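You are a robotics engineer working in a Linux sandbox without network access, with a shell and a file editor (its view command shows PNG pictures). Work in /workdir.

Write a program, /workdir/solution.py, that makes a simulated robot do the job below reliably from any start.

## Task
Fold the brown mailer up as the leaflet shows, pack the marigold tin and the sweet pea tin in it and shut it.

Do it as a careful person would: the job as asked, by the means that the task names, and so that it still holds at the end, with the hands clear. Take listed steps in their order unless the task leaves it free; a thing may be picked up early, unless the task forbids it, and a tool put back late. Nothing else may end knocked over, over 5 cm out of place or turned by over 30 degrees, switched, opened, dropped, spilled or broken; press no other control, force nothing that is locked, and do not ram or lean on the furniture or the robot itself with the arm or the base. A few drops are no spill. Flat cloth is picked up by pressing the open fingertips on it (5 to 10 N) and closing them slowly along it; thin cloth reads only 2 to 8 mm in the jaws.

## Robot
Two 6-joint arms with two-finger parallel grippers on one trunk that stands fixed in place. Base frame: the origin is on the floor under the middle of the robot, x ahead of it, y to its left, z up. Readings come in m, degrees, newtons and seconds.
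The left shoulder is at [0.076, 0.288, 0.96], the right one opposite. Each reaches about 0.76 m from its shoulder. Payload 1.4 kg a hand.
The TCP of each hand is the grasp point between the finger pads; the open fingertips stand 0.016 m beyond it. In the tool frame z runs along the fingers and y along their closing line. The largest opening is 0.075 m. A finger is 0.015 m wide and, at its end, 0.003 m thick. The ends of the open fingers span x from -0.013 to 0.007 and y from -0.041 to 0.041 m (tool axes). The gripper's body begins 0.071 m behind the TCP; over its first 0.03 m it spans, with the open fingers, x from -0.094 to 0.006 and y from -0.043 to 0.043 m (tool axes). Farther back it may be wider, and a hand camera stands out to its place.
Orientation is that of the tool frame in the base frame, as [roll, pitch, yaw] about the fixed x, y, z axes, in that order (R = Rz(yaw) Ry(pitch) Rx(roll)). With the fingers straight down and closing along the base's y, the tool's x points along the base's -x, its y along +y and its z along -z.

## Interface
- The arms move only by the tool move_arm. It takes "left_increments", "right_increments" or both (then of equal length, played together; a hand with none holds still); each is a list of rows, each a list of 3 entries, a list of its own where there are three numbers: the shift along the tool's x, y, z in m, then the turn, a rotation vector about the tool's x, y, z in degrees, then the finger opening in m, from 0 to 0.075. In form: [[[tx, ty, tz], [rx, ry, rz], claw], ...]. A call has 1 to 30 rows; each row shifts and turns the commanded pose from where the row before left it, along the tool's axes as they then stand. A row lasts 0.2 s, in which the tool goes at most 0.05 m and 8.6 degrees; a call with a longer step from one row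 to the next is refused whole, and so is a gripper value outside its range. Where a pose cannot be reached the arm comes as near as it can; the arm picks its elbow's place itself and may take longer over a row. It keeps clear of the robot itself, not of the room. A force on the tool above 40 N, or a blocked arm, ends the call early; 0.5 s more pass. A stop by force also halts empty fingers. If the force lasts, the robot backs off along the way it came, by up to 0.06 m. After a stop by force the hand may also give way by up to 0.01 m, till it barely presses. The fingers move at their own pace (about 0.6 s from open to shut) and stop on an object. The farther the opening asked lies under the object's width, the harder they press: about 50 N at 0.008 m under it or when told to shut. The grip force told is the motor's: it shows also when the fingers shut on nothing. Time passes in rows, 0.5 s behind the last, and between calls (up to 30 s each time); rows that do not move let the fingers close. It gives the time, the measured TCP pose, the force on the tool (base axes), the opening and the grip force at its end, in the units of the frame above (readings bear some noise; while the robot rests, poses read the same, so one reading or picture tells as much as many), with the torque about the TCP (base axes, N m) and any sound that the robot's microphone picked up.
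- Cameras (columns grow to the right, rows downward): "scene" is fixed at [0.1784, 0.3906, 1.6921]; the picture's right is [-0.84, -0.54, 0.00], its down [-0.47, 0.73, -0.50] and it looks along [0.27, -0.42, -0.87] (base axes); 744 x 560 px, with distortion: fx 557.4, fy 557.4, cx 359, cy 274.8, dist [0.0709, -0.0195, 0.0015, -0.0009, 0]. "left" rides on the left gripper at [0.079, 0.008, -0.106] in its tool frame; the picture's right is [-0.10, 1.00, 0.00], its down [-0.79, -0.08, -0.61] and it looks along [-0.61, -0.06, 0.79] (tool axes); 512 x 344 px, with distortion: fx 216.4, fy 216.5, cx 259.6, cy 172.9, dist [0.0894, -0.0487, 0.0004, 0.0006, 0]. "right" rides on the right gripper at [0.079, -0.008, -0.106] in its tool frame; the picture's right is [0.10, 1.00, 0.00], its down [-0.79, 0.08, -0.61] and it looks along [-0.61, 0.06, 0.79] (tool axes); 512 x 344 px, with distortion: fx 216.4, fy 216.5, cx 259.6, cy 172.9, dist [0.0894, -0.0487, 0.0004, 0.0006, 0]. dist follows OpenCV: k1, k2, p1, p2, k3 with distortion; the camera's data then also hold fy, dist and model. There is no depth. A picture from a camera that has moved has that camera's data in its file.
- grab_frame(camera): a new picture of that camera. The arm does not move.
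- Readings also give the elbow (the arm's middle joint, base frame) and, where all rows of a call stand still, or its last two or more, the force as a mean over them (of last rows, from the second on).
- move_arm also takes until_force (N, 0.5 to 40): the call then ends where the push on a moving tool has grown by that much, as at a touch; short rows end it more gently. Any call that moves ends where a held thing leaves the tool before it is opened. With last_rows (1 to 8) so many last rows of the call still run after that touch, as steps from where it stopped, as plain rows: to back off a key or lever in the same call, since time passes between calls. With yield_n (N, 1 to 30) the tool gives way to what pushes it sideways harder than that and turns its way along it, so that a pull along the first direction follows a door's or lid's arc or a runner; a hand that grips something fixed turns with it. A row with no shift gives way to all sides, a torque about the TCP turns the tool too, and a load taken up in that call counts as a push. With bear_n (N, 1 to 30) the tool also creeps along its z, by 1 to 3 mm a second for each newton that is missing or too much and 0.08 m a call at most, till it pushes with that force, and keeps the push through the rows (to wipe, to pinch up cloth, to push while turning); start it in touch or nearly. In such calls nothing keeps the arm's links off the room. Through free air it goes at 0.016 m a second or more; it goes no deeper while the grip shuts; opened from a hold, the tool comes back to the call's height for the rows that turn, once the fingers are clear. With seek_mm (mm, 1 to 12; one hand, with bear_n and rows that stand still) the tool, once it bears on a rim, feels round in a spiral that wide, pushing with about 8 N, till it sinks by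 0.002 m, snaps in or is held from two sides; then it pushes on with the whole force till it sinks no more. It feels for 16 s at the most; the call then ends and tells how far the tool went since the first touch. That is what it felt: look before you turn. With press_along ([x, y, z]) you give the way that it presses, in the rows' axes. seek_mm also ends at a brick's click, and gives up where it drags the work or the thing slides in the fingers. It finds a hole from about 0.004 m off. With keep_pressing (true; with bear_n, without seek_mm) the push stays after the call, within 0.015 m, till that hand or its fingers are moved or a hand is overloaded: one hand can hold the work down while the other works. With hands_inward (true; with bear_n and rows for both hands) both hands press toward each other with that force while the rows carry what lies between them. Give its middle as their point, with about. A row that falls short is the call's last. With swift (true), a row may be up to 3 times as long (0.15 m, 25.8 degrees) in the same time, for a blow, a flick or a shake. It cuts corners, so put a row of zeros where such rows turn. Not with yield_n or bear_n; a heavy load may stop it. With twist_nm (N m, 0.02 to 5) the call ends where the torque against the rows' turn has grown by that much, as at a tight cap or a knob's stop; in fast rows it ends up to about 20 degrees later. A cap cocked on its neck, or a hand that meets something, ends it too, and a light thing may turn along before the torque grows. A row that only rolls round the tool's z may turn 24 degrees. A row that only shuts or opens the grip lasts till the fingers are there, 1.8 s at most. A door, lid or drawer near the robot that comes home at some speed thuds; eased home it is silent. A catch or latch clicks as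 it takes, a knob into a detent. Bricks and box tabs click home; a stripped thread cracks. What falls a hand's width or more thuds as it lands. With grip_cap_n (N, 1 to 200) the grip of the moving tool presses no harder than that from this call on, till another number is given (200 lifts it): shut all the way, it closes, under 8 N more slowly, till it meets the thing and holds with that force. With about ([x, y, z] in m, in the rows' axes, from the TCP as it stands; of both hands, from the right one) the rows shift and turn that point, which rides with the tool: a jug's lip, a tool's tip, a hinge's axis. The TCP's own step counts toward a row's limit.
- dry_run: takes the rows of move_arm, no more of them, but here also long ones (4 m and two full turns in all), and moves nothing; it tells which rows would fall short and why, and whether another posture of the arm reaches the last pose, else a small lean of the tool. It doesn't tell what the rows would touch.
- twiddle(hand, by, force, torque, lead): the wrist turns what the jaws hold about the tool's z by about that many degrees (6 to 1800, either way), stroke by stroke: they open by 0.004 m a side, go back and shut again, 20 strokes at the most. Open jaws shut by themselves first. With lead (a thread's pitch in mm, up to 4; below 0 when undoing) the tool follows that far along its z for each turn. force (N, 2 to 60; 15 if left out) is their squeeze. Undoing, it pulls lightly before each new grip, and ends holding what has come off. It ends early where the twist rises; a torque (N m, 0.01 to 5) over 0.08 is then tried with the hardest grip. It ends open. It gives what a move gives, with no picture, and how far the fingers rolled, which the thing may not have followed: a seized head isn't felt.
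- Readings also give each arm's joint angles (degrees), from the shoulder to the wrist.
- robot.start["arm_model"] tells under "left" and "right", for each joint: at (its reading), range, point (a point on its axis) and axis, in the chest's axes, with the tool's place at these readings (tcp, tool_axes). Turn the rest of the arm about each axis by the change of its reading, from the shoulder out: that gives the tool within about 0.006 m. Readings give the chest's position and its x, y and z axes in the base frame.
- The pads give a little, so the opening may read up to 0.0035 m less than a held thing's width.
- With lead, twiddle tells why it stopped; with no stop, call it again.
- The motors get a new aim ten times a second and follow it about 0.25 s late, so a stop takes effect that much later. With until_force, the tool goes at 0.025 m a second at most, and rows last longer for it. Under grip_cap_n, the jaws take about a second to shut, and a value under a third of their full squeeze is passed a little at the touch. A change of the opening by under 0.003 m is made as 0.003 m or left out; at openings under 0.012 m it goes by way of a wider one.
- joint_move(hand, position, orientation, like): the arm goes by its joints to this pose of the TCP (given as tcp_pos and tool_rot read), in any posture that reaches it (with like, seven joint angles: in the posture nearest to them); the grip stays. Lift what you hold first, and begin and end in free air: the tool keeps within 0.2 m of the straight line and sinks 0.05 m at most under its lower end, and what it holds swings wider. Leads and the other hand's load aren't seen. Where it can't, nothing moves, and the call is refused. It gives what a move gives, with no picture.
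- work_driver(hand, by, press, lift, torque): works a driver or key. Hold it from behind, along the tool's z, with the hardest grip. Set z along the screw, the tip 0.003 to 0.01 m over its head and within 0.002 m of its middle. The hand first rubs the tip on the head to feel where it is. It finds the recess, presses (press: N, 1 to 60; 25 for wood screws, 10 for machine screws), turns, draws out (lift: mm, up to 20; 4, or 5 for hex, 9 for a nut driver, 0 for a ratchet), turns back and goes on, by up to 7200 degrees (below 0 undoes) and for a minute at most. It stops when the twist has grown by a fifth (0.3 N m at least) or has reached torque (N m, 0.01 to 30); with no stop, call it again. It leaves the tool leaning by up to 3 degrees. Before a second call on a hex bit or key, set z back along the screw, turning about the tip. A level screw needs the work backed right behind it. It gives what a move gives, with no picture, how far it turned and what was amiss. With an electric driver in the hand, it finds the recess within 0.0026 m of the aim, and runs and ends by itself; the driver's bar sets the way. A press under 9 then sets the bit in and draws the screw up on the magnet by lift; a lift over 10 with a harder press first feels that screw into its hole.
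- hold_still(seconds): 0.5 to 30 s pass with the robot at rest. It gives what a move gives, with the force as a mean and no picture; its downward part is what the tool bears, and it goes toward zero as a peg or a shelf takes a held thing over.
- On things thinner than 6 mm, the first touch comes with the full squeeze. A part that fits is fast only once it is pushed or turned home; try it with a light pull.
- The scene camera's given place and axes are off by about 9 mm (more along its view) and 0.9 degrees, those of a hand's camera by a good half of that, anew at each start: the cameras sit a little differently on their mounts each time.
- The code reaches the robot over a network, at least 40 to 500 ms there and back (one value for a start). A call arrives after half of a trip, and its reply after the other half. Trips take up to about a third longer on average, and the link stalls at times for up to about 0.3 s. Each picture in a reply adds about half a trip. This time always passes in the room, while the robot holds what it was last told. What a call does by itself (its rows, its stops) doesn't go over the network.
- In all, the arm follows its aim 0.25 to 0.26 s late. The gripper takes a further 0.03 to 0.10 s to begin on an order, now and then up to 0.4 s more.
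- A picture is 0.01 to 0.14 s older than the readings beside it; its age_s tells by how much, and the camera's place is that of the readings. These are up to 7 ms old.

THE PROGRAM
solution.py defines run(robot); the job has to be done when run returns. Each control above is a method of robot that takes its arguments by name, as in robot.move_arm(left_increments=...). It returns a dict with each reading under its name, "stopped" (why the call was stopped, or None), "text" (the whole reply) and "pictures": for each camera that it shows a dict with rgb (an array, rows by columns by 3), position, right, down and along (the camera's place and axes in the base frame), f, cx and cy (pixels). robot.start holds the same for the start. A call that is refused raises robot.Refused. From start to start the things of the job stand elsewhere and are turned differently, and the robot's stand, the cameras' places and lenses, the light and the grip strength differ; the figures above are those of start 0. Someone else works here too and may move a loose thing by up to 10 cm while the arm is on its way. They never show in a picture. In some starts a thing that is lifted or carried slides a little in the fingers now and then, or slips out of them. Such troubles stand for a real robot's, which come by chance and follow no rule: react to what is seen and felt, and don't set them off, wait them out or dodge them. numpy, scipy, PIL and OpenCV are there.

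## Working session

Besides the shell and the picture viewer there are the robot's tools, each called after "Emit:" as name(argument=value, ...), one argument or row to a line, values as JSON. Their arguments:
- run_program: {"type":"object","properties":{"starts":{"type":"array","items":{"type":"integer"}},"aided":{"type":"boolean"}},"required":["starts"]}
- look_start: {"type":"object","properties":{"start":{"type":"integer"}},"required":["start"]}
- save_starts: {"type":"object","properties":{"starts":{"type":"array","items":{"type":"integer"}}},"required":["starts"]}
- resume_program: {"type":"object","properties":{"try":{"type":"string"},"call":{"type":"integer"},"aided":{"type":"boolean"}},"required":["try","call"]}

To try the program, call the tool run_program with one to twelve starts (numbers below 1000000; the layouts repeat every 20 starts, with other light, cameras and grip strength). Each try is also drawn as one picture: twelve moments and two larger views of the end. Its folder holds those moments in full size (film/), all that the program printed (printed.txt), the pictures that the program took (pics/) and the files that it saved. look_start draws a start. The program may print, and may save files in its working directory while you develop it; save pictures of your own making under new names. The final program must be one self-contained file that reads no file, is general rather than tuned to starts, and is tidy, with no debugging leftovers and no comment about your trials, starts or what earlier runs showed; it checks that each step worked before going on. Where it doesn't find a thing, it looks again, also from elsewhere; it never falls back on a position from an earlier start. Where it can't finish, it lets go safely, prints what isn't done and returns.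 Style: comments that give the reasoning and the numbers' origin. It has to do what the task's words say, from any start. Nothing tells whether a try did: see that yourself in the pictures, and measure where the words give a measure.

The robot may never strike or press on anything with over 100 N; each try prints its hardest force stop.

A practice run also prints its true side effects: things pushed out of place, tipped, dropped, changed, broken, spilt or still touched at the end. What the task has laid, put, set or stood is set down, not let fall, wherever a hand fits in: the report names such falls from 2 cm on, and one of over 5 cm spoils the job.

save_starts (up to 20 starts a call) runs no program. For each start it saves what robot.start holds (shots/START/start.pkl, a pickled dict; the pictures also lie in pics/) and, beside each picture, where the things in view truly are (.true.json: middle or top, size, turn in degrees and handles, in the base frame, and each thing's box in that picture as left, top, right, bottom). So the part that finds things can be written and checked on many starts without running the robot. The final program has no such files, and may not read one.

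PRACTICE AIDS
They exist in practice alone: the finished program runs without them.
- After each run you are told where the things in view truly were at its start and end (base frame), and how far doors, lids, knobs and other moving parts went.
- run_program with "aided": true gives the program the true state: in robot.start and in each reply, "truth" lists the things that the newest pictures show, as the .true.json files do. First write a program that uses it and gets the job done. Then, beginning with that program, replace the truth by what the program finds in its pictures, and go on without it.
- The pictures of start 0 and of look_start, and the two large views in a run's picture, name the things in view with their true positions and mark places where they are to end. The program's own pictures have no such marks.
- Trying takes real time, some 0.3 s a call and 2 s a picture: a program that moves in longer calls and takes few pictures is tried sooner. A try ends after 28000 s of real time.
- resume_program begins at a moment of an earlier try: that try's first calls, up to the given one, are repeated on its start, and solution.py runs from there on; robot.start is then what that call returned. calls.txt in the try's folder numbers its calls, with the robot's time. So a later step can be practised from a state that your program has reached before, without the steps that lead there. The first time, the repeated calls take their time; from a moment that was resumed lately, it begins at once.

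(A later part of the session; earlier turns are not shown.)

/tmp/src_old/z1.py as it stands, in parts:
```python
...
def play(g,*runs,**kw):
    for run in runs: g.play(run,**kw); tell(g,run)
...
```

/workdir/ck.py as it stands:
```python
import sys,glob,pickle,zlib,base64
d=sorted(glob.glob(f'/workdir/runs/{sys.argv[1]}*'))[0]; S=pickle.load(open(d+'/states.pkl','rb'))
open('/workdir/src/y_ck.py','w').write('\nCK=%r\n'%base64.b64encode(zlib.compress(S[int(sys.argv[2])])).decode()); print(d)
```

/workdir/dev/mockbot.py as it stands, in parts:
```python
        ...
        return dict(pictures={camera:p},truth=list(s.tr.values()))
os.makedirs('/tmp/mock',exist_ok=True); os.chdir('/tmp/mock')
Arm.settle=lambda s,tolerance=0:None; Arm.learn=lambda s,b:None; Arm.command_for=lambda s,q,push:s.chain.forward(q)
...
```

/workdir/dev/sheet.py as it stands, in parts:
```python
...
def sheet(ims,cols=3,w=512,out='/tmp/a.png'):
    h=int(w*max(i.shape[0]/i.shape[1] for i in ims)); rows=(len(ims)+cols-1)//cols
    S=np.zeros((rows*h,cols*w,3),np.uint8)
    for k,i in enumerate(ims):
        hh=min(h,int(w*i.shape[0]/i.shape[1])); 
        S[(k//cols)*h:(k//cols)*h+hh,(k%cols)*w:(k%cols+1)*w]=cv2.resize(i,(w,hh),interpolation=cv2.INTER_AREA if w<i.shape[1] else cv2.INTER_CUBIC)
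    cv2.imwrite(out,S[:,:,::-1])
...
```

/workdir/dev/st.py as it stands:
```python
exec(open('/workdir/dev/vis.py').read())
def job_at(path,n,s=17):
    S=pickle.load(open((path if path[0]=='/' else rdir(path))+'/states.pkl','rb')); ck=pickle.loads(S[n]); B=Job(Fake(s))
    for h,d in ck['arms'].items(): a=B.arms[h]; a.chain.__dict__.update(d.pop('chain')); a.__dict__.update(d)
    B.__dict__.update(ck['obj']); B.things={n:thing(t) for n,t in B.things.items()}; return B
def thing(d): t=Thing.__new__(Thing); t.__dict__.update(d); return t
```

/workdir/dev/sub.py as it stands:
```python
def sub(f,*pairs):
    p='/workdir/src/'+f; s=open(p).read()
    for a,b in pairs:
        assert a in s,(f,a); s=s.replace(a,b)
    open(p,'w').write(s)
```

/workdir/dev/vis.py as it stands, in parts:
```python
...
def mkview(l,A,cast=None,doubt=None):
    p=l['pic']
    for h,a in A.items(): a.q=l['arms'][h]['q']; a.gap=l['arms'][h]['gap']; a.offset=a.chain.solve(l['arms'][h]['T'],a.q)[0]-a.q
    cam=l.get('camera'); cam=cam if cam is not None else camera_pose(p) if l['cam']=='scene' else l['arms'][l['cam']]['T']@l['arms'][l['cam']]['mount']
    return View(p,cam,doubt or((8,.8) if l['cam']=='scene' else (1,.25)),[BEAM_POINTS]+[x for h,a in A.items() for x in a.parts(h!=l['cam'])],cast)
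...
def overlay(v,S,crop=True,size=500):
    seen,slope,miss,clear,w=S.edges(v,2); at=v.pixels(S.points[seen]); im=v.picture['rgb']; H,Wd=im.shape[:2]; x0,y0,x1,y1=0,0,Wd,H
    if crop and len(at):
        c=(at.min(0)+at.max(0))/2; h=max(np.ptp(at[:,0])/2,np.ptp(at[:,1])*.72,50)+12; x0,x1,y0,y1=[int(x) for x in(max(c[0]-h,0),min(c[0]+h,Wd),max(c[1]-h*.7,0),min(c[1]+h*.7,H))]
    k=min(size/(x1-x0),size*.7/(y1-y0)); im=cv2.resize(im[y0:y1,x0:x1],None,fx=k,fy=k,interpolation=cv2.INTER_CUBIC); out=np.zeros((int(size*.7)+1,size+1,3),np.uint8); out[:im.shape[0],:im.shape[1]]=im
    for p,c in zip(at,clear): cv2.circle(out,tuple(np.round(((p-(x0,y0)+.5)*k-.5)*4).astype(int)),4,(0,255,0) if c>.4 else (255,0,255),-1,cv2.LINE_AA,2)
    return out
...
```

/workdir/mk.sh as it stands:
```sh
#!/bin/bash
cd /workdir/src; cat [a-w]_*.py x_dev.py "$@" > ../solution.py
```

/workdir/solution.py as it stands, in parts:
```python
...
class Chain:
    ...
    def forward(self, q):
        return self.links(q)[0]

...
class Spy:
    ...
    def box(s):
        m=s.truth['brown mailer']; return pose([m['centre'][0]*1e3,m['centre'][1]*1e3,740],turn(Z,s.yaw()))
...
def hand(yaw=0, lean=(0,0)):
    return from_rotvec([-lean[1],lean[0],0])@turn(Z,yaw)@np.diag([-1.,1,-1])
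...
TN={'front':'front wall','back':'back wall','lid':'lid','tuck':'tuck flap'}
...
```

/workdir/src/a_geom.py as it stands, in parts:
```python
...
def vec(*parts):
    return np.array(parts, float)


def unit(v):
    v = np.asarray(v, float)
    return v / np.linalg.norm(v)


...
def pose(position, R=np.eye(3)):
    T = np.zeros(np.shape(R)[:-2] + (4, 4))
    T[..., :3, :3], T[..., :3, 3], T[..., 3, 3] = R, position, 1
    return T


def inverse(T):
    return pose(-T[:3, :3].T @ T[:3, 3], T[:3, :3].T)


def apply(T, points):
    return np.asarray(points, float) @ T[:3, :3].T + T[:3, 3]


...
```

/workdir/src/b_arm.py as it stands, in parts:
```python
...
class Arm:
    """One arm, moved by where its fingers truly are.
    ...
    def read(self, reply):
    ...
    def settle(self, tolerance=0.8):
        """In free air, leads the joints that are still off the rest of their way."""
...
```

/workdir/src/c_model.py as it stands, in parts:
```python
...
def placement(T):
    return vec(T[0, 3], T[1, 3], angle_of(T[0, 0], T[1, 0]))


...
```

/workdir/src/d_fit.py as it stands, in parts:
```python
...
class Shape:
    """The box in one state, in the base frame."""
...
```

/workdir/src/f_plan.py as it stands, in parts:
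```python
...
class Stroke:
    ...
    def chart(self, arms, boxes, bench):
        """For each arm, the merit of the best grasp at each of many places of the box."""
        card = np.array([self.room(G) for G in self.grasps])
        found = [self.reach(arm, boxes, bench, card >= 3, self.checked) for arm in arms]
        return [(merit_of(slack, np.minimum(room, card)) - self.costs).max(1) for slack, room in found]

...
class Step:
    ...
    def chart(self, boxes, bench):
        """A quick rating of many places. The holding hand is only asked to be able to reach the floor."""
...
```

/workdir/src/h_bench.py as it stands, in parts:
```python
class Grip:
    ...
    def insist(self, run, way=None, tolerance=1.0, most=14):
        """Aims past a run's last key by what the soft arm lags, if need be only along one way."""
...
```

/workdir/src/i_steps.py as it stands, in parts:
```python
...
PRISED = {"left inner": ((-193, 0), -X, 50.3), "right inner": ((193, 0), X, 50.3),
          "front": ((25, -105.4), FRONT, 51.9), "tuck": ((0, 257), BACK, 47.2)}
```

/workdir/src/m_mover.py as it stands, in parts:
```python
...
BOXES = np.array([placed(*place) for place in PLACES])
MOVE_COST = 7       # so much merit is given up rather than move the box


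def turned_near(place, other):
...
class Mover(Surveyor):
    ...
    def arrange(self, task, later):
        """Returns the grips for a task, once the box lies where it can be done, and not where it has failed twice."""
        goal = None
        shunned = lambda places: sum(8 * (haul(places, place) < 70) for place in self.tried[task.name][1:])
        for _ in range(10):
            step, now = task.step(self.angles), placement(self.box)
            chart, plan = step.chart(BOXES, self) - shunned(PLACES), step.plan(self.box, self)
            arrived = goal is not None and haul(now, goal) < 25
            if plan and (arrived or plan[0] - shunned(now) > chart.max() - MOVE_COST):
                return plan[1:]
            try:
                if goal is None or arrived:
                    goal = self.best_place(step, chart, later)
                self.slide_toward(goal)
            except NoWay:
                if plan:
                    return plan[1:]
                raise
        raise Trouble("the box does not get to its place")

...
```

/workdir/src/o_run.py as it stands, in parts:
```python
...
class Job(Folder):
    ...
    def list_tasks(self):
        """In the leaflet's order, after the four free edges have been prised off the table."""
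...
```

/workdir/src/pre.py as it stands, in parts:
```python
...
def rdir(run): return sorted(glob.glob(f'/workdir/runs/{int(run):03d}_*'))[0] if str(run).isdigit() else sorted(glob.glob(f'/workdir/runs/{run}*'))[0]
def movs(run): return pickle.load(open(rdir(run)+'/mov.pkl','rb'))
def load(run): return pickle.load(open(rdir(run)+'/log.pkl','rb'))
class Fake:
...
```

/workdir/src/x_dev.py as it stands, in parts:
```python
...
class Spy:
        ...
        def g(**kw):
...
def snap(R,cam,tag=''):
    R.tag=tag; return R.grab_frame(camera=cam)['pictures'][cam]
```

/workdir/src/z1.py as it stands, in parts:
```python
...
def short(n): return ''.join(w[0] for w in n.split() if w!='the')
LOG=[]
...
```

```bash
cd /workdir; python3 - <<'E'
exec(open('/workdir/dev/sub.py').read())
sub('m_mover.py',("shunned(now) > chart.max() - MOVE_COST)","shunned(now) > min(chart.max() - MOVE_COST, GOOD_ENOUGH))"),
("rather than move the box\n","rather than move the box\nGOOD_ENOUGH = 1.5   # some 7 degrees of slack and 7 mm of room\n"))
E
./mk.sh z1.py; (timeout 570 python3 dev/mockbot.py 17 -v | tail -7) & (sed 's#/tmp/mock#/tmp/mock2#g' dev/mockbot.py > /tmp/mb2.py; timeout 570 python3 /tmp/mb2.py 9 -v | tail -22 > /tmp/o2); wait; cat /tmp/o2
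```

```text
368 bt ;l 20
385 pmt ;r 27 ;tin 404,-251
403 pspt ;r 27 ;tin 494,-234
420 ll ;to 375,60,135 ;l 20 ;l 10
436 sl ;l 10
DONE
 mock 17 sim 1163 s, 426 calls, 28 pics, cpu 153 s
88 prif ;l 0
103 pff ;to 300,120,0 ;l 0 ;l 0
124 ptf ;l 0
139 rbw ;l 10
153 rfw ;to 325,120,0 ;l 20 ;r 10
176 flbei ;to 350,120,-90 ;l 0 ;l 0
198 flfei ;to 425,120,-105 ;l 0 ;l 8
221 frbei ;r 0
235 frfei ;r 8
247 rlf ;l 24
262 rlfi ;l 24
282 rrf ;to 300,210,-75 ;l 0 ;r 18
305 rrfi ;to 350,60,-75 ;l 0 ;r 18
333 flw ;l 70
348 frw ;r 65
363 bt ;r 50
378 pmt ;r 27 ;tin 439,-226
396 pspt ;r 27 ;tin 368,-177
413 ll ;l 30
419 sl ;r 40
DONE
 mock 9 sim 1103 s, 407 calls, 28 pics, cpu 139 s
```

Emit:
run_program(
  starts=[17,9],
  aided=true,
)

```text
start 17: the program ran to its end; ended at 1798 s after 686 calls; force stops 0; side effects: none; picture: runs/072_start17/film.png
truly, at the start (base frame, m): brown mailer middle [0.356, 0.076, 0.741], turned -77.0 degrees; marigold tin middle [0.4, -0.254, 0.764], turned -82.0 degrees; brown mailer inside top [0.36, 0.076, 0.742], turned -77.0 degrees; sweet pea tin middle [0.49, -0.235, 0.764], turned -74.0 degrees; brown mailer front wall middle [0.279, 0.058, 0.741], turned to 0.0 degrees (shut 90.0, open 0.0); brown mailer left front ear middle [0.256, 0.162, 0.741], turned to -0.0 degrees (shut 90.0, open 0.0); brown mailer left outer wall middle [0.331, 0.185, 0.741], turned to -0.0 degrees (shut 90.0, open 0.0); brown mailer left wall top middle [0.324, 0.212, 0.741], turned to 0.0 degrees (shut 90.0, open 0.0); brown mailer back wall middle [0.434, 0.094, 0.741], turned to -0.0 degrees (shut 90.0, open 0.0); brown mailer left back ear middle [0.408, 0.197, 0.741], turned to 0.0 degrees (shut 90.0, open 0.0); brown mailer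 right front ear middle [0.304, -0.046, 0.741], turned to -0.0 degrees (shut 90.0, open 0.0); brown mailer right outer wall middle [0.381, -0.034, 0.741], turned to -0.0 degrees (shut 90.0, open 0.0); brown mailer left inner wall middle [0.318, 0.239, 0.741], turned to 0.0 degrees (shut 90.0, open 0.0); seed tin board middle [0.445, -0.244, 0.745], turned -78.0 degrees; brown mailer right wall top middle [0.388, -0.061, 0.741], turned to 0.0 degrees (shut 90.0, open 0.0); brown mailer right back ear middle [0.456, -0.011, 0.741], turned to 0.0 degrees (shut 90.0, open 0.0)
truly, at the end (base frame, m): brown mailer middle [0.386, 0.022, 0.741], turned -98.0 degrees; marigold tin middle [0.4, -0.254, 0.764], turned -82.0 degrees; brown mailer inside top [0.39, 0.022, 0.742], turned -98.0 degrees; sweet pea tin middle [0.49, -0.235, 0.764], turned -74.0 degrees; seed tin board middle [0.445, -0.244, 0.745], turned -78.0 degrees; brown mailer left inner wall middle [0.409, 0.188, 0.747], turned to 11.8 degrees (shut 90.0, open 0.0); brown mailer right inner wall middle [0.364, -0.144, 0.747], turned to 11.0 degrees (shut 90.0, open 0.0); brown mailer left wall top middle [0.406, 0.161, 0.741], turned to 1.1 degrees (shut 90.0, open 0.0)
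truly, parts that move: brown mailer front wall turns from 90 (shut) to 0 (open) degrees: 0 at the start, 0 to 155.6 on the way, 81.1 at the end; brown mailer left front ear turns from 90 (shut) to 0 (open) degrees: -0 at the start, -46.7 to 154.9 on the way, 80.2 at the end; brown mailer left outer wall turns from 90 (shut) to 0 (open) degrees: -0 at the start, -0.1 to 0.1 on the way, 0 at the end; brown mailer left wall top turns from 90 (shut) to 0 (open) degrees: 0 at the start, -0.3 to 3.5 on the way, 1.1 at the end; brown mailer back wall turns from 90 (shut) to 0 (open) degrees: -0 at the start, -0.6 to 160.5 on the way, 69.2 at the end; brown mailer left back ear turns from 90 (shut) to 0 (open) degrees: 0 at the start, -64.9 to 149.8 on the way, 76.4 at the end; brown mailer right front ear turns from 90 (shut) to 0 (open) degrees: -0 at the start, -46.7 to -0 on the way, -28.7 at the end; brown mailer right outer wall turns from 90 (shut) to 0 (open) degrees: -0 at the start, -0.1 to 0.8 on the way, 0.7 at the end
STOP 6 attempts to raise the back wall have failed 686 calls, cpu 200 again: {'ptf': 3, 'rbw': 6, 'flfei': 2} help 0

start 9: the program ran to its end; ended at 1917 s after 687 calls; force stops 0; side effects: none; picture: runs/072_start9/film.png
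truly, at the start (base frame, m): brown mailer middle [0.31, 0.165, 0.741], turned -95.0 degrees; marigold tin middle [0.437, -0.232, 0.764], turned 49.0 degrees; brown mailer inside top [0.314, 0.165, 0.742], turned -95.0 degrees; sweet pea tin middle [0.363, -0.178, 0.764], turned 58.0 degrees; brown mailer back wall middle [0.39, 0.159, 0.741], turned to -0.0 degrees (shut 90.0, open 0.0); brown mailer left back ear middle [0.397, 0.265, 0.741], turned to 0.0 degrees (shut 90.0, open 0.0); brown mailer left outer wall middle [0.319, 0.277, 0.741], turned to -0.0 degrees (shut 90.0, open 0.0); brown mailer lid middle [0.468, 0.152, 0.741], turned to -0.0 degrees (shut 90.0, open 0.0); brown mailer front wall middle [0.231, 0.171, 0.741], turned to 0.0 degrees (shut 90.0, open 0.0); brown mailer right back ear middle [0.379, 0.052, 0.741], turned to 0.0 degrees (shut 90.0, open 0.0); brown mailer left wall top middle [0.322, 0.305, 0.741], turned to 0.0 degrees (shut 90.0, open 0.0); brown mailer right outer wall middle [0.301, 0.053, 0.741], turned to -0.0 degrees (shut 90.0, open 0.0); brown mailer left lid wing middle [0.477, 0.248, 0.741], turned to 0.0 degrees (shut 90.0, open 0.0); brown mailer left front ear middle [0.241, 0.278, 0.741], turned to -0.0 degrees (shut 90.0, open 0.0); brown mailer left inner wall middle [0.324, 0.333, 0.741], turned to 0.0 degrees (shut 90.0, open 0.0); brown mailer right wall top middle [0.299, 0.025, 0.741], turned to 0.0 degrees (shut 90.0, open 0.0)
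truly, at the end (base frame, m): brown mailer middle [0.427, 0.08, 0.741], turned -106.0 degrees; marigold tin middle [0.437, -0.232, 0.764], turned 49.0 degrees; brown mailer inside top [0.431, 0.079, 0.742], turned -106.0 degrees; sweet pea tin middle [0.363, -0.178, 0.764], turned 58.0 degrees; brown mailer left inner wall middle [0.473, 0.241, 0.747], turned to 12.6 degrees (shut 90.0, open 0.0); seed tin board middle [0.4, -0.205, 0.745], turned 53.0 degrees; brown mailer left wall top middle [0.466, 0.215, 0.741], turned to -0.0 degrees (shut 90.0, open 0.0); brown mailer left front ear middle [0.418, 0.173, 0.768], turned to 81.8 degrees (shut 90.0, open 0.0); brown mailer left outer wall middle [0.458, 0.188, 0.741], turned to 0.5 degrees (shut 90.0, open 0.0); new plum jam jar middle [0.63, 0.83, 0.896], turned -10.0 degrees; brown mailer left back ear middle [0.49, 0.153, 0.772], turned to 80.2 degrees (shut 90.0, open 0.0)
truly, parts that move: brown mailer back wall turns from 90 (shut) to 0 (open) degrees: -0 at the start, -0.3 to 160.2 on the way, 70.2 at the end; brown mailer left back ear turns from 90 (shut) to 0 (open) degrees: 0 at the start, -64.2 to 151.7 on the way, 80.2 at the end; brown mailer left outer wall turns from 90 (shut) to 0 (open) degrees: -0 at the start, -0.1 to 0.6 on the way, 0.5 at the end; brown mailer lid turns from 90 (shut) to 0 (open) degrees: -0 at the start, -20.8 to 19.3 on the way, -6.7 at the end; brown mailer front wall turns from 90 (shut) to 0 (open) degrees: 0 at the start, 0 to 157.3 on the way, 82 at the end; brown mailer right back ear turns from 90 (shut) to 0 (open) degrees: 0 at the start, -64.2 to 141.4 on the way, 75.5 at the end; brown mailer left wall top turns from 90 (shut) to 0 (open) degrees: 0 at the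 start, -0.4 to 3.4 on the way, -0 at the end; brown mailer right outer wall turns from 90 (shut) to 0 (open) degrees: -0 at the start, -0.2 to 0.9 on the way, 0.6 at the end
STOP 6 attempts to raise the back wall have failed 687 calls, cpu 220 again: {'prif': 2, 'pff': 2, 'ptf': 6, 'rbw': 6} help 0
```

```bash
cd /workdir; cat runs/072_start17/story.txt runs/072_start9/story.txt | cut -c1-330
```

```text
survey 73 359,62,-79 edge 259 l 903,111,-6 mt 387,-270,0 spt 478,-256,0 b 429,-263,99 scene 4
73 plif ;l 0 ;1 0.93 li=12 |
99 prif ;r 6 ;3 0.94 ri=11 |
126 pff ;to 375,90,15 ;r 10 ;5 0.96 | slid243 ;l 12 ;7 0.96 f=12 |
167 ptf ;to 375,30,0 ;r 10 ;9 0.92 | slid134 ;l 18 ;11 0.97 |
208 ptf ;l 18 ;13 0.97 |
235 ptf ;to 375,30,0 ;l 0 ;15 0.94 | slid126 ;to 375,30,0 ;l 0 ;17 0.94 | slid117 ;to 375,30,0 ;l 0 ;19 0.94 | slid110 ;to 375,30,0 ;l 0 ;21 0.94 | slid98 ;l 6 ;23 0.95 t=14 |
318 rbw ;to 375,30,0 ;l 0 ;25 0.93 | slid91 ;to 375,30,0 ;l 0 ;27 0.93 | slid82 ;to 375,30,0 ;l 0 ;29 0.93 | slid73 ;to 375,30,0 ;l 0 ;31 0.93 | slid68 ;to 375,30,0 ;l 0 ;33 0.93 | slid61 ;to 375,30,0 ;l 0 ;35 0.93 | slid57 ;to 375,30,0 ;l 0 ;37 0.93 | slid50 ;to 375,30,0 ;l 0 ;39 0.93 | slid47 ;to 375,30,0 ;l 0 ;41 0.93 | slid4
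465 rbw ;to 375,30,0 ;l 0 ;46 0.93 | slid40 ;to 375,30,0 ;l 0 ;48 0.92 | slid37 ;l 10 ;51 0.84 b=84 l=-6 lbe=-34 rbe=-34 |
521 rfw ;r 10 ;54 0.87 f=86 lfe=-29 rfe=-29 |
547 flbei ;to 375,30,-90 ;l 0 ;56 0.86 | ;l 5 ;59 0.83 lbe=76 |
586 flfei ;l 0 ;62 0.83 lfe=4 | slid34
611 flfei ;l 8 ;65 0.83 f=81 lfe=80 |
634 frbei ;r 0 ;68 0.81 b=69 rbe=77 |
658 rbw ;! there is no place for the box where the arms can work on it ['arrange', 'best_place'] ;69 0.88 |
665 rbw ;! there is no place for the box where the arms can work on it ['arrange', 'best_place'] ;70 0.87 |
672 rbw ;! there is no place for the box where the arms can work on it ['arrange', 'best_place'] ;71 0.87 |
679 rbw ;! there is no place for the box where the arms can work on it ['arrange', 'best_place'] ;72 0.87 |
STOP 6 attempts to raise the back wall have failed

survey 80 305,168,-94 edge 209 l 849,182,6 mt 431,-230,0 spt 356,-176,0 b 393,-208,-126 scene 4
80 plif ;l 0 ;1 0.92 li=13 |
106 prif ;l 0 ;3 0.92 ri=13 |
133 pff ;to 350,90,15 ;l 0 ;5 0.93* | slid261 ;l 0 ;7 0.93 f=4 |
181 pff ;l 0 ;9 0.92 f=14 |
206 ptf ;l 24 ;11 0.94 | f-6
233 ptf ;l 18 ;13 0.94 | f-6
260 ptf ;to 350,90,15 ;l 0 ;15 0.92 | slid243 ;to 350,90,15 ;l 0 ;17 0.92 | slid201 ;l 0 ;19 0.94 |
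315 ptf ;to 350,90,15 ;l 0 ;21 0.92 | slid163 ;l 0 ;23 0.94 |
356 ptf ;to 350,90,15 ;l 0 ;25 0.92 | slid135 ;to 350,90,15 ;l 0 ;27 0.92 | slid96 ;l 0 ;29 0.93 |
411 prif ;l 0 ;31 0.87 ri=21 |
439 ptf ;to 350,90,15 ;l 0 ;33 0.93 ri=18 | slid79 ;l 0 ;35 0.93 t=14 |
480 rbw ;to 350,90,15 ;l 0 ;37 0.93 | slid77 ;l 10 ;40 0.88 b=86 l=-7 lbe=-35 rbe=-35 |
521 rfw ;r 0 ;43 0.87 f=89 lfe=-32 rfe=-32 |
548 flbei ;to 350,120,-90 ;l 0 ;45 0.86 | ;l 0 ;48 0.83 b=82 lbe=80 |
589 flfei ;to 425,90,-105 ;l 0 ;50 0.81 rbe=-30 | ;l 8 ;53 0.82 f=82 lfe=82 |
628 frbei ;r 0 ;56 0.82 b=70 rbe=76 |
652 rbw ;! there is no place for the box where the arms can work on it ['arrange', 'best_place'] ;57 0.84 |
659 rbw ;! there is no place for the box where the arms can work on it ['arrange', 'best_place'] ;58 0.84 |
666 rbw ;! there is no place for the box where the arms can work on it ['arrange', 'best_place'] ;59 0.84 |
673 rbw ;! there is no place for the box where the arms can work on it ['arrange', 'best_place'] ;60 0.84 |
680 rbw ;! there is no place for the box where the arms can work on it ['arrange', 'best_place'] ;61 0.84 |
STOP 6 attempts to raise the back wall have failed
```

```bash
cd /workdir; cat >> dev/st.py <<'E'
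def events(run): return pickle.load(open(rdir(run)+'/ev.pkl','rb'))
ints=lambda v:','.join('%.0f'%x for x in v)
E
cat > /tmp/w7.py <<'E'
exec(open('/workdir/dev/st.py').read())
for run,s in (('072_start17',17),('072_start9',9)):
    E=events(run); M=movs(run); L=load(run); B=job_at(run,min(pickle.load(open(rdir(run)+'/states.pkl','rb'))),s)
    for k,e in enumerate(E):
        if e['trail'] and k<(20 if s==17 else 60):
            a=e['trail'][0]; m=[m for m in M if E[k-1]['n']<m['n']<=e['n']]; h=m[0]['hand'][0]; arm=B.arms[h]; o=[]
            for x in m[1:3]:
                arm.read(x['r']); T=inverse(a)@arm.pose(); o.append('tip %s z%.1f dz%.1f F%s'%(ints(apply(T,16*Z)[:2]),apply(T,16*Z)[2],70*T[2,1],ints(arm.force)))
            print(k,h[0],'from',ints(placement(a)),'want',ints(placement(inverse(a)@e['box'])),'got',ints(placement(inverse(a)@e['got'][0])),*o)
    print('back',[(l['n'],l['truth']['back wall']['now']) for l in L if 'back wall' in l['fresh'] and l['truth']['back wall']['now']>30][::4])
E
python3 /tmp/w7.py
```

```text
5 r from 360,62,-78 want -25,22,93 got -4,64,14 tip 2,-37 z2.7 dz-0.3 F0,1,9 tip -6,28 z4.5 dz-1.1 F-0,3,5
9 r from 425,78,-64 want 23,-64,64 got 10,-29,21 tip 3,-40 z1.9 dz-0.8 F-3,-4,10 tip 43,-95 z3.4 dz4.1 F-1,3,9
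15 l from 400,50,-43 want -4,-34,43 got 1,-2,2 tip -3,-37 z2.6 dz-0.6 F-1,-1,12 tip 8,-66 z4.5 dz-3.0 F-1,1,10
17 l from 400,48,-41 want -6,-30,41 got 2,-1,3 tip -3,-35 z2.8 dz-0.9 F-2,2,10 tip 6,-63 z3.9 dz-2.5 F-4,5,10
19 l from 402,45,-38 want -11,-29,38 got -2,-2,2 tip -2,-35 z2.9 dz-0.8 F-2,1,11 tip 4,-64 z3.8 dz-2.2 F-2,4,10
back [(515, 84.5), (542, 84.5), (557, 83.0), (581, 82.2), (605, 83.4), (629, 83.4), (653, 69.2), (667, 69.2), (681, 69.2)]
5 l from 308,164,-94 want 73,49,109 got -55,55,33 tip 111,-2 z4.0 dz-0.3 F-0,0,9 tip 60,176 z6.7 dz-6.8 F5,-3,7
15 l from 349,203,-60 want 102,-58,75 got -4,13,6 tip 111,-2 z2.7 dz-0.4 F-1,0,10 tip 157,45 z6.1 dz-6.4 F0,-2,7
17 l from 360,212,-54 want 94,-79,69 got 2,-25,13 tip 117,1 z2.5 dz-0.1 F0,0,10 tip 156,25 z5.0 dz-4.2 F7,-2,8
21 l from 339,189,-42 want 77,-68,57 got 6,-18,11 tip 113,-1 z2.7 dz0.0 F4,0,11 tip 149,16 z3.7 dz-2.5 F0,-1,8
25 l from 331,165,-31 want 58,-55,46 got 4,-7,8 tip 114,-1 z2.8 dz0.2 F-1,1,10 tip 144,12 z3.7 dz-2.3 F3,-3,8
27 l from 332,157,-23 want 44,-54,38 got 10,-21,10 tip 117,-0 z3.2 dz0.1 F4,-1,8 tip 144,7 z4.1 dz-2.0 F4,-2,6
33 l from 331,127,-13 want 26,-32,28 got 2,-6,4 tip 113,1 z2.2 dz0.0 F-2,1,10 tip 132,5 z3.8 dz-2.6 F3,-3,9
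37 l from 333,117,-8 want 24,-25,24 got -5,6,2 tip 114,-2 z2.6 dz-0.1 F-4,2,10 tip 130,4 z3.7 dz-2.5 F2,-3,8
45 l from 330,122,-6 want 22,-1,-84 got 29,-1,-83 tip 23,-52 z25.2 dz0.6 F1,-1,0 tip 23,-52 z25.1 dz0.6 F1,-2,1
50 l from 356,118,-89 want 30,70,-16 got 37,70,-16 tip 24,-54 z25.7 dz0.2 F-2,3,1 tip 23,-55 z24.7 dz-0.1 F-2,3,0
back [(516, 85.7), (527, 85.7), (550, 85.6), (570, 84.5), (599, 82.0), (623, 82.0), (647, 70.2), (661, 70.2), (675, 70.2)]
```

```bash
cd /workdir; grep -h -A9 "^def wall\b\|^def wall(" runs/049_start17/solution.py | cut -c1-250 | head -12; grep -h -A8 "def insist" runs/049_start17/solution.py | cut -c1-200; cat > /tmp/w8.py <<'E'
exec(open('/workdir/dev/st.py').read())
for run in ('049','054','062'):
    L=load(run); last=None
    for l in L:
        x=tuple(round(l['truth'][TN[n]]['now']) for n in('back','front','left back ear','right back ear','left front ear','right front ear'))
        if last is None or abs(np.subtract(x,last)[:2]).max()>2: print(run,l['n'],x); last=x
    print(run,'end',x)
E
python3 /tmp/w8.py; grep -h "over\|back" runs/049_start17/printed.txt | cut -c1-170 | tail -8
```

```text
    def insist(self, run, way=None, tolerance=1.0, most=14):
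        """Aims past a run's last key by what the soft arm lags, if need be only along one way."""
        key, more = self.stroke.runs[run][-1], np.zeros(3)
        for _ in range(4):
            lag = self.lag(run) if way is None else max(self.lag(run) @ way, 0) * way
            if np.linalg.norm(lag) < tolerance or np.linalg.norm(more) > most - 1:
                break
            more = (more + lag) * min(1, most / np.linalg.norm(more + lag))
            self.arm.move(self.bench.box @ pose(more) @ key.frame @ self.G, key.gap,
049 164 (96, 13, -40, -40, 0, 0)
049 190 (96, 95, -40, -40, -38, -38)
049 end (95, 95, -40, -40, -38, -38)
054 214 (92, 88, -40, -40, -38, -38)
054 227 (83, 88, -40, 145, -38, -38)
054 241 (84, 85, -40, 77, -38, 83)
054 end (83, 85, -40, 77, -38, 83)
062 330 (87, 87, 89, 89, 89, 89)
062 end (89, 89, 90, 89, 90, 90)
```

```bash
cd /workdir; tail -22 runs/049_start17/solution.py | cut -c1-330; tail -c 900 runs/049_start17/printed.txt; diff <(grep -A45 "^def wall_key" runs/049_start17/solution.py) <(grep -A45 "^def wall_key" src/g_strokes.py) | grep '^<' | cut -c1-170 | head -12; cat > /tmp/w8.py <<'E'
exec(open('/workdir/dev/st.py').read())
for run,s,n0,n1 in (('072_start17',17,503,513),('072_start17',17,641,651)):
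    E=events(run); M=movs(run); B=job_at(run,465,s)
    for m in M:
        if n0<=m['n']<=n1 and m['hand']:
            e=[e for e in E if e['n']<m['n']][-1]; arm=B.arms[m['hand'][0]]; arm.read(m['r']); box=e['got'][0]; f=lambda T:ints(apply(inverse(box)@T,16*Z))
            print(m['n'],arm.hand[0],f(arm.pose()),'aim',f(arm.chain.forward(m['aim'][arm.hand]+arm.offset)),'F',ints(box[:3,:3].T@arm.force))
E
python3 /tmp/w8.py
```

```text
    names=[side+' back ear',side+' front ear']
    gs,h=B.together([ear_stroke(n,B.angles) for n in names]+[side_stroke(side)],side,floor_hold(side))
    B.park(gs[0].arm); holding(h)
    for n,g in zip(names,gs):
        say(g,n); g.come(); g.play('near',step=15,free=True); g.arm.settle(); over(g); snap(W.R,'scene',n); play(g,'back'); g.play('away',step=12); truth(B,**{n:80})
    return gs[2],h
def deeper(g,name,out,along,targets):
    for t,F in targets:
        ks=[wall_key(name,out,along,41,a,50) for a in np.linspace(100,t,8)]
        for k in ks: k.force=unit(k.force)*min(np.linalg.norm(k.force),F)
        ks[-1].force=unit(ks[-1].force)*F; g.stroke.runs['x']=ks; g.play('x'); g.insist('x',unit(ks[-1].force)); print(t,F,end=': '); tell(g,'x')
        g.play([wall_key(name,out,along,41,a,50,False) for a in np.linspace(t-8,70,9)]); print('   rest',state())
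def run(robot):
    R,B,L,Rt=begin(robot)
    try:
        (g,),h=B.together([back_stroke()],'left',hold_stroke(vec(0,-32,0),[(u,v,0) for u in(-30,0,30) for v in(-6,0,10)]))
        holding(h); wedging(g); play(g,'rise'); g.play(g.stroke.runs['over'][:4]); deeper(g,'back',BACK,0,[(154,5),(160,6),(166,7),(172,8)]); g.play('away'); truth(B,back=86,lid=-5); release(h); angs(B)
        B.angles['back']=min(B.angles['back'],88)
        (g,),h=B.together([front_stroke()],'right',hold_stroke(vec(0,5,0),[(u,v,0) for u in(-30,0,30) for v in(-5,0,5)]))
        B.park(Rt); holding(h); wedging(g); play(g,'rise'); g.play(g.stroke.runs['over'][:4]); deeper(g,'front',FRONT,25,[(154,5),(160,6),(166,7),(172,8)]); g.play('away'); truth(B,front=86); release(h)
        rest(B,'walls')
    finally: R.save()
6, 'l': -8, 't': 7, 'li': 11, 'lbe': -40, 'ri': 8, 'rbe': -40}
hold left up [-0.0, -0.0, 1.0] x [-1.0, 0.0, 0.0] at [0. 0. 2.]
169 press lag [ 0. -2.  1.] g0.0/36 F [-1.  1. 15.]   
 right up [-0.0, -0.0, 1.0] x [-1.0, -0.0, 0.0] at [0. 0. 0.]
175 under lag [-0.  0. -0.] g0.0/41 F [-1. -3.  3.]   
176 rise lag [1. 5. 5.] g0.0/41 F [-3. -6. -1.] f=52  
154 5: 179 x lag [-1.  3.  1.] g0.0/41 F [-1. -7.  8.] f=146 lfe=-18 rfe=-18  
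   rest f=79 lfe=-6 rfe=-6
160 6: 182 x lag [-1.  1. -0.] g0.0/41 F [-2. -7. 10.] f=152 lfe=-31 rfe=-31  
   rest f=86 lfe=-13 rfe=-13
166 7: 185 x lag [-0.  1.  1.] g0.0/41 F [-2. -7. 12.] f=160 lfe=-61 rfe=-61  
   rest f=92 lfe=-34 rfe=-34
172 8: 187 x lag [ 1.  2. -1.] g0.0/41 F [-2. -6. 11.] f=163 lfe=-73 rfe=-73  
   rest f=95 lfe=-38 rfe=-38
{'f': 95, 'b': 95, 'l': -8, 't': 7, 'li': 11, 'lfe': -38, 'lbe': -40, 'ri': 8, 'rfe': -38, 'rbe': -40}
CK walls 194
<     torque = 45 + 0.35 * angle + 6 * max(angle - 138, 0)
<     stands = {name: 86, **others(86)}
<     back = [key(a, False) for a in np.linspace(145, 65, 9)]
<     return dict(over=[key(a, True) for a in np.linspace(first, 154, 12)], back=back,
<     lid = lambda angle: dict(lid=np.clip(132 - angle, -22, 6), tuck=np.clip(140 - angle, -14, 11))
<     """A fingertip sweeps the ear round its upright crease, low down, where it hardly tips the wall."""
503 l -1,265,5 aim -0,266,4 F -3,-1,3
504 l -0,266,5 aim -0,266,4 F -4,-4,3
505 l 3,258,5 aim -0,254,4 F 2,6,-2
506 l 3,148,88 aim -0,76,41 F 4,4,-2
507 l 2,77,48 aim -0,76,41 F 0,6,5
508 l 1,21,21 aim -0,16,16 F -2,7,13
509 l 1,18,15 aim -0,15,10 F -4,5,13
510 l 3,72,39 aim -0,72,40 F -4,-2,1
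511 l 3,91,73 aim -0,92,71 F 0,-0,-2
512 r -3,-37,9 aim -0,-37,12 F 2,1,-1
513 r -1,-35,76 aim -0,-37,77 F 0,-0,-2
641 r 100,94,18 aim 101,92,17 F -1,4,1
642 r 101,93,17 aim 101,92,17 F -0,1,2
643 r 102,90,17 aim 101,92,17 F 1,-8,2
644 r 101,93,18 aim 101,92,17 F -1,-4,-0
645 r 100,92,18 aim 101,92,17 F 0,-1,-0
646 r 57,33,23 aim 52,34,26 F 0,-1,4
647 r 54,38,25 aim 52,34,26 F 2,-1,2
648 r 110,29,15 aim 111,27,14 F 1,-4,3
649 r 124,24,80 aim 124,24,80 F -2,1,-2
650 l -20,18,13 aim -20,15,13 F 2,2,-2
651 l -19,20,78 aim -20,15,78 F -0,-1,-3
```

```bash
cd /workdir; cat > src/t1.py <<'E'
def setup(B):
    R=B.robot
    def fold_ear(g):
        def show(tag):
            snap(R,'scene'); T=R.truth; LOG.append('%s:%.0f/%.0f/%.0f/%.0f'%(tag,*(T[TN[n]]['now'] for n in('back','right back ear','lid','right wing'))))
        show('above'); g.play('near',step=15,free=True); g.arm.settle(); show('near'); O=g.stroke.runs['over']
        for k in range(0,15,2): g.play(O[k:k+2]); show(k)
        g.insist('over',unit(O[-1].force)); show('ins'); O=g.stroke.runs['back']
        for k in range(0,7,2): g.play(O[k:k+2]); show('b%d'%k)
        for k in g.stroke.runs['away']: g.play([k],step=12); show('away')
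        sys.stderr.write(' '.join(l for l in LOG if ':' in l)); raise KeyboardInterrupt
    B.fold_ear=fold_ear; B.tasks=[]; B.list_tasks(); global save_state; save_state=lambda B:0
import sys
E
python3 ck.py 072_start17 634; ./mk.sh y_ck.py z1.py t1.py
```

```text
/workdir/runs/072_start17
```

Emit:
resume_program(
  try="072_start17",
  call=634,
  aided=true,
)

```text
start 17: the program ran to its end; ended at 1628 s after 42 calls; force stops 0; side effects: wj mailer is still touched; picture: runs/073_start17/film.png
truly, at the start (base frame, m): brown mailer middle [0.356, 0.076, 0.741], turned -77.0 degrees; marigold tin middle [0.4, -0.254, 0.764], turned -82.0 degrees; brown mailer inside top [0.36, 0.076, 0.742], turned -77.0 degrees; sweet pea tin middle [0.49, -0.235, 0.764], turned -74.0 degrees; brown mailer front wall middle [0.279, 0.058, 0.741], turned to 0.0 degrees (shut 90.0, open 0.0); brown mailer left front ear middle [0.256, 0.162, 0.741], turned to -0.0 degrees (shut 90.0, open 0.0); brown mailer left outer wall middle [0.331, 0.185, 0.741], turned to -0.0 degrees (shut 90.0, open 0.0); brown mailer left wall top middle [0.324, 0.212, 0.741], turned to 0.0 degrees (shut 90.0, open 0.0); brown mailer back wall middle [0.434, 0.094, 0.741], turned to -0.0 degrees (shut 90.0, open 0.0); brown mailer left back ear middle [0.408, 0.197, 0.741], turned to 0.0 degrees (shut 90.0, open 0.0); brown mailer right front ear middle [0.304, -0.046, 0.741], turned to -0.0 degrees (shut 90.0, open 0.0); brown mailer right outer wall middle [0.381, -0.034, 0.741], turned to -0.0 degrees (shut 90.0, open 0.0); brown mailer left inner wall middle [0.318, 0.239, 0.741], turned to 0.0 degrees (shut 90.0, open 0.0); seed tin board middle [0.445, -0.244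, 0.745], turned -78.0 degrees; brown mailer right wall top middle [0.388, -0.061, 0.741], turned to 0.0 degrees (shut 90.0, open 0.0); brown mailer right back ear middle [0.456, -0.011, 0.741], turned to 0.0 degrees (shut 90.0, open 0.0)
truly, at the end (base frame, m): brown mailer middle [0.388, 0.022, 0.741], turned -98.0 degrees; marigold tin middle [0.4, -0.254, 0.764], turned -82.0 degrees; brown mailer inside top [0.392, 0.021, 0.742], turned -98.0 degrees; sweet pea tin middle [0.49, -0.235, 0.764], turned -74.0 degrees; brown mailer back wall middle [0.451, 0.013, 0.765], turned to 67.3 degrees (shut 90.0, open 0.0); brown mailer front wall middle [0.331, 0.03, 0.766], turned to 81.1 degrees (shut 90.0, open 0.0); brown mailer left back ear middle [0.441, 0.104, 0.772], turned to 76.4 degrees (shut 90.0, open 0.0); brown mailer right back ear middle [0.417, -0.071, 0.772], turned to 78.5 degrees (shut 90.0, open 0.0); brown mailer left front ear middle [0.365, 0.113, 0.769], turned to 80.2 degrees (shut 90.0, open 0.0); brown mailer right lid wing middle [0.473, -0.088, 0.836], turned to 0.0 degrees (shut 90.0, open 0.0); brown mailer left outer wall middle [0.403, 0.133, 0.741], turned to -0.0 degrees (shut 90.0, open 0.0); brown mailer right wall top middle [0.368, -0.117, 0.742], turned to -0.2 degrees (shut 90.0, open 0.0); brown mailer right inner wall middle [0.365, -0.144, 0.747], turned to 11.0 degrees (shut 90.0, open 0.0); brown mailer right outer wall middle [0.372, -0.089, 0.741], turned to 0.7 degrees (shut 90.0, open 0.0); brown mailer right front ear middle [0.306, -0.072, 0.763], turned to -28.7 degrees (shut 90.0, open 0.0); brown mailer left wall top middle [0.407, 0.161, 0.741], turned to 1.1 degrees (shut 90.0, open 0.0)
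truly, parts that move: brown mailer front wall turns from 90 (shut) to 0 (open) degrees: 0 at the start, 0 to 155.6 on the way, 81.1 at the end; brown mailer left front ear turns from 90 (shut) to 0 (open) degrees: -0 at the start, -46.7 to 154.9 on the way, 80.2 at the end; brown mailer left outer wall turns from 90 (shut) to 0 (open) degrees: -0 at the start, -0.1 to 0.1 on the way, -0 at the end; brown mailer left wall top turns from 90 (shut) to 0 (open) degrees: 0 at the start, -0.3 to 3.5 on the way, 1.1 at the end; brown mailer back wall turns from 90 (shut) to 0 (open) degrees: -0 at the start, -0.6 to 160.5 on the way, 67.3 at the end; brown mailer left back ear turns from 90 (shut) to 0 (open) degrees: 0 at the start, -64.9 to 149.8 on the way, 76.4 at the end; brown mailer right front ear turns from 90 (shut) to 0 (open) degrees: -0 at the start, -46.7 to -0 on the way, -28.7 at the end; brown mailer right outer wall turns from 90 (shut) to 0 (open) degrees: -0 at the start, -0.1 to 0.8 on the way, 0.7 at the end
above:83/-34/-6/0 near:83/-34/-6/0 0:83/-14/-6/0 2:83/12/-6/0 4:83/38/-6/0 6:83/58/-6/0 8:83/84/-6/0 10:81/110/-6/0 12:76/134/-6/0 14:67/148/-6/0 ins:67/148/-6/0 b0:67/121/-6/0 b2:67/97/-6/0 b4:67/78/-6/0 b6:67/78/-6/0 away:67/78/-6/0 away:67/78/-6/0halted 676 calls, cpu 2 again: {'ptf': 3, 'rbw': 2, 'flfei': 2} help 0
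```

```bash
cd /workdir; cat > dev/prises.py <<'E'
exec(open('/workdir/dev/st.py').read())
for run in sys.argv[1:]:
    s=int(run.split('start')[1]); E=events(run); M=movs(run); L=load(run); B=job_at(run,min(pickle.load(open(rdir(run)+'/states.pkl','rb'))),s)
    for k,e in enumerate(E):
        if e['kind']=='inspect' and e['task'].startswith('prise') and e['guesses']:
            name=list(e['guesses'][0])[0]; edge,out,Ln=PRISED[name]; box=E[k-1]['got'][0]; m=[m for m in M if E[k-1]['n']<m['n']<=e['n']]; arm=B.arms[m[0]['hand'][0]]; o=[]
            got=(e['true'] or e['got'])[1][name]
            if '-f' in os.environ.get('O','') and got>8: continue
            for j,x in enumerate(m[-13:-1]):
                arm.read(x['r']); T=inverse(box)@arm.pose(); sg=np.sign(T[:3,1]@out); tips=apply(T,[(0,-sg*arm.gap/2,16+arm.extra),(0,sg*arm.gap/2,16+arm.extra)]); r=(tips-vec(*edge,0))@out
                if j in(0,6,8,9,10): o.append('[%.1f,%.1f z%.1f,%.1f]'%(r[0]+Ln,r[1],*tips[:,2]))
                if j: o.append('%.0f'%arm.grip)
            print(k,short(name),arm.hand[0],'%.0f'%got,*o,'moved',ints(placement(inverse(box)@e['got'][0])))
E
sed -i '1a import os' dev/prises.py; python3 dev/prises.py 072_start17 072_start9
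```

```text
1 li l 12 [-9.8,8.9 z0.8,-2.0] 0 4 4 9 1 [0.9,2.2 z-0.3,-1.9] 8 0 [6.6,1.3 z-0.5,-2.0] 10 [5.5,-4.1 z3.0,20.6] 5 [4.4,-10.2 z4.3,30.6] 5 0 moved 1,-1,-0
3 ri r 11 [-10.0,9.3 z-0.9,-3.1] 0 2 3 9 2 [2.6,2.7 z-1.6,-3.0] 2 8 [8.4,3.5 z-1.1,-2.5] 7 [5.1,-4.1 z2.9,20.8] 4 [3.7,-10.4 z4.3,30.8] 5 0 moved -1,0,0
7 f l 12 [-10.3,8.6 z2.0,0.0] 1 1 2 4 5 [0.7,1.6 z1.7,0.6] 5 7 [6.2,0.6 z1.5,0.3] 6 [4.0,-5.4 z4.4,22.3] 5 [3.3,-11.3 z5.6,32.8] 4 0 moved -1,1,0
11 t l 0 [-13.6,5.6 z3.5,0.9] 0 1 6 3 5 [-0.2,0.8 z2.8,1.3] 3 8 [5.1,-0.6 z2.8,1.2] 4 [3.6,-6.2 z4.7,20.5] 0 [2.9,-11.4 z4.1,27.9] 0 0 moved 1,-3,0
13 t l 1 [-13.8,4.8 z3.6,1.1] 0 0 4 4 2 [-0.6,0.9 z3.1,1.7] 6 2 [3.5,-1.6 z2.8,1.5] 7 [2.7,-6.9 z4.2,20.0] 0 [1.8,-12.4 z4.3,27.9] 0 0 moved 0,-3,0
23 t l 14 [-13.6,4.9 z3.1,-0.2] 0 1 3 6 3 [-0.2,0.6 z1.9,0.4] 7 6 [5.7,0.4 z1.8,0.1] 3 [3.3,-5.2 z3.8,20.0] 3 [2.3,-11.0 z4.0,28.5] 3 0 moved -1,-2,-0
1 li l 13 [-13.3,5.1 z1.4,-2.1] 0 0 3 7 2 [-0.1,0.7 z-0.1,-1.9] 5 5 [4.5,-0.7 z-0.5,-2.2] 7 [2.9,-6.0 z3.4,20.5] 4 [1.6,-12.1 z4.2,30.0] 5 0 moved 3,-0,0
3 ri l 13 [-13.6,5.6 z4.9,1.4] 0 0 2 1 10 [0.2,0.2 z3.2,1.6] 1 9 [4.4,-0.7 z3.2,1.7] 8 [2.8,-6.0 z5.7,23.7] 8 [2.2,-11.6 z5.3,32.0] 8 0 moved -3,-1,-0
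7 f l 4 [-9.7,8.7 z2.5,0.1] 0 2 1 2 8 [1.3,2.2 z1.5,0.1] 4 6 [6.5,1.8 z1.8,0.4] 6 [5.3,-4.6 z2.8,20.7] 0 [5.3,-9.9 z3.3,30.3] 0 0 moved -2,-1,0
9 f l 14 [-10.8,8.0 z2.2,-0.1] 0 3 1 3 6 [-0.3,1.0 z1.2,-0.1] 6 5 [4.9,0.6 z1.6,0.1] 9 [3.5,-5.0 z3.4,21.7] 6 [2.6,-11.2 z3.9,31.7] 5 0 moved -3,1,0
11 t l 0 [-17.8,1.2 z2.4,-1.9] 0 0 0 6 2 [-3.2,-1.6 z0.6,-0.9] 5 1 [4.5,-1.5 z0.5,-0.4] 0 [3.6,-5.7 z3.6,19.7] 0 [2.4,-11.9 z3.4,27.6] 0 0 moved -1,-9,0
13 t l 0 [-16.9,2.2 z2.1,-2.0] 0 0 0 2 4 [-1.8,-1.4 z-0.4,-1.4] 3 5 [2.6,-3.0 z-0.2,-1.2] 6 [1.7,-8.2 z3.1,18.7] 0 [0.8,-13.6 z3.4,27.0] 0 0 moved -1,-9,0
19 t l 0 [-15.5,3.5 z0.7,-3.6] 0 0 0 7 0 [-1.4,-0.6 z-0.7,-2.5] 2 6 [2.2,-2.2 z-1.5,-3.1] 8 [2.8,-6.7 z2.0,17.5] 0 [2.2,-11.7 z2.4,26.1] 0 0 moved 1,-6,-0
23 t l 0 [-15.9,2.3 z0.9,-3.3] 0 0 0 7 0 [-1.2,-1.2 z-0.6,-2.3] 4 6 [3.3,-1.9 z-1.2,-3.1] 8 [3.2,-6.7 z1.8,17.3] 0 [2.6,-12.1 z1.7,24.9] 0 0 moved 1,-6,0
29 t l 0 [-13.1,6.0 z0.6,-2.8] 0 2 2 8 3 [-1.0,0.9 z-0.8,-2.6] 8 9 [5.9,-0.2 z-0.7,-2.6] 3 [3.8,-6.3 z1.4,17.4] 0 [3.0,-11.5 z2.1,25.8] 0 0 moved -1,-6,-0
31 ri l 21 [-17.2,1.9 z2.4,-2.2] 0 0 0 5 0 [-1.9,-1.4 z0.4,-1.1] 5 8 [2.6,-2.1 z0.1,-2.0] 11 [2.7,-6.5 z3.8,21.6] 7 [1.9,-12.4 z4.1,30.7] 8 0 moved -0,-0,-0
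35 t l 14 [-14.8,4.4 z0.9,-2.7] 0 0 3 6 6 [-1.3,-0.2 z-0.4,-2.2] 6 1 [3.4,-1.8 z-0.2,-2.0] 8 [1.6,-7.2 z2.5,18.3] 8 [0.4,-12.8 z3.6,27.7] 7 0 moved -1,-3,0
```

```bash
cd /workdir; cat > /tmp/w9.py <<'E'
exec(open('/workdir/dev/st.py').read())
ims=[]
for run,s in(('072_start17',17),('072_start9',9)):
    E=events(run); L=load(run); F=Fake(s); A={h:Arm(F,h) for h in('left','right')}
    for k,e in enumerate(E):
        if e['kind']=='inspect' and e['task'].startswith('prise the tuck') and e['guesses']:
            a=E[k-1]; print(k,'%.0f'%e['true'][1]['tuck'],'true moved',ints(placement(inverse(a['true'][0])@e['true'][0])),'aim change',placement(inverse(a['box'])@a['got'][0]),'at',ints(placement(a['box'])))
            if (s,k) in((17,11),(17,23),(9,11),(9,23)):
                l=L[a['first']]; v=mkview(l,A,l['cast']); ims.append(overlay(v,Shape(*a['got']),False,420))
sheet(ims,4,420)
E
python3 /tmp/w9.py
```

```text
11 0 true moved 1,-4,-0 aim change [ 1.1  1.5 -0.1] at 402,57,-43
13 1 true moved -0,-3,-0 aim change [ 0.1 -0.1 -0.3] at 403,54,-43
23 14 true moved -1,-3,-0 aim change [ 1.2  1.3 -0. ] at 395,41,-32
11 0 true moved -1,-11,-0 aim change [ 1.   0.9 -0.1] at 365,215,-61
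13 0 true moved 1,-9,-0 aim change [ 1.2 -0.9 -0.1] at 358,211,-60
19 0 true moved -0,-7,-0 aim change [-1.7  0.3 -0.1] at 341,196,-42
23 0 true moved 0,-6,-0 aim change [-1.1  0.2 -0.2] at 332,172,-31
29 0 true moved -1,-7,0 aim change [-0.3 -0.  -0. ] at 333,133,-13
35 14 true moved -0,-4,-1 aim change [-0.2 -0.1 -0.1] at 331,121,-9
```

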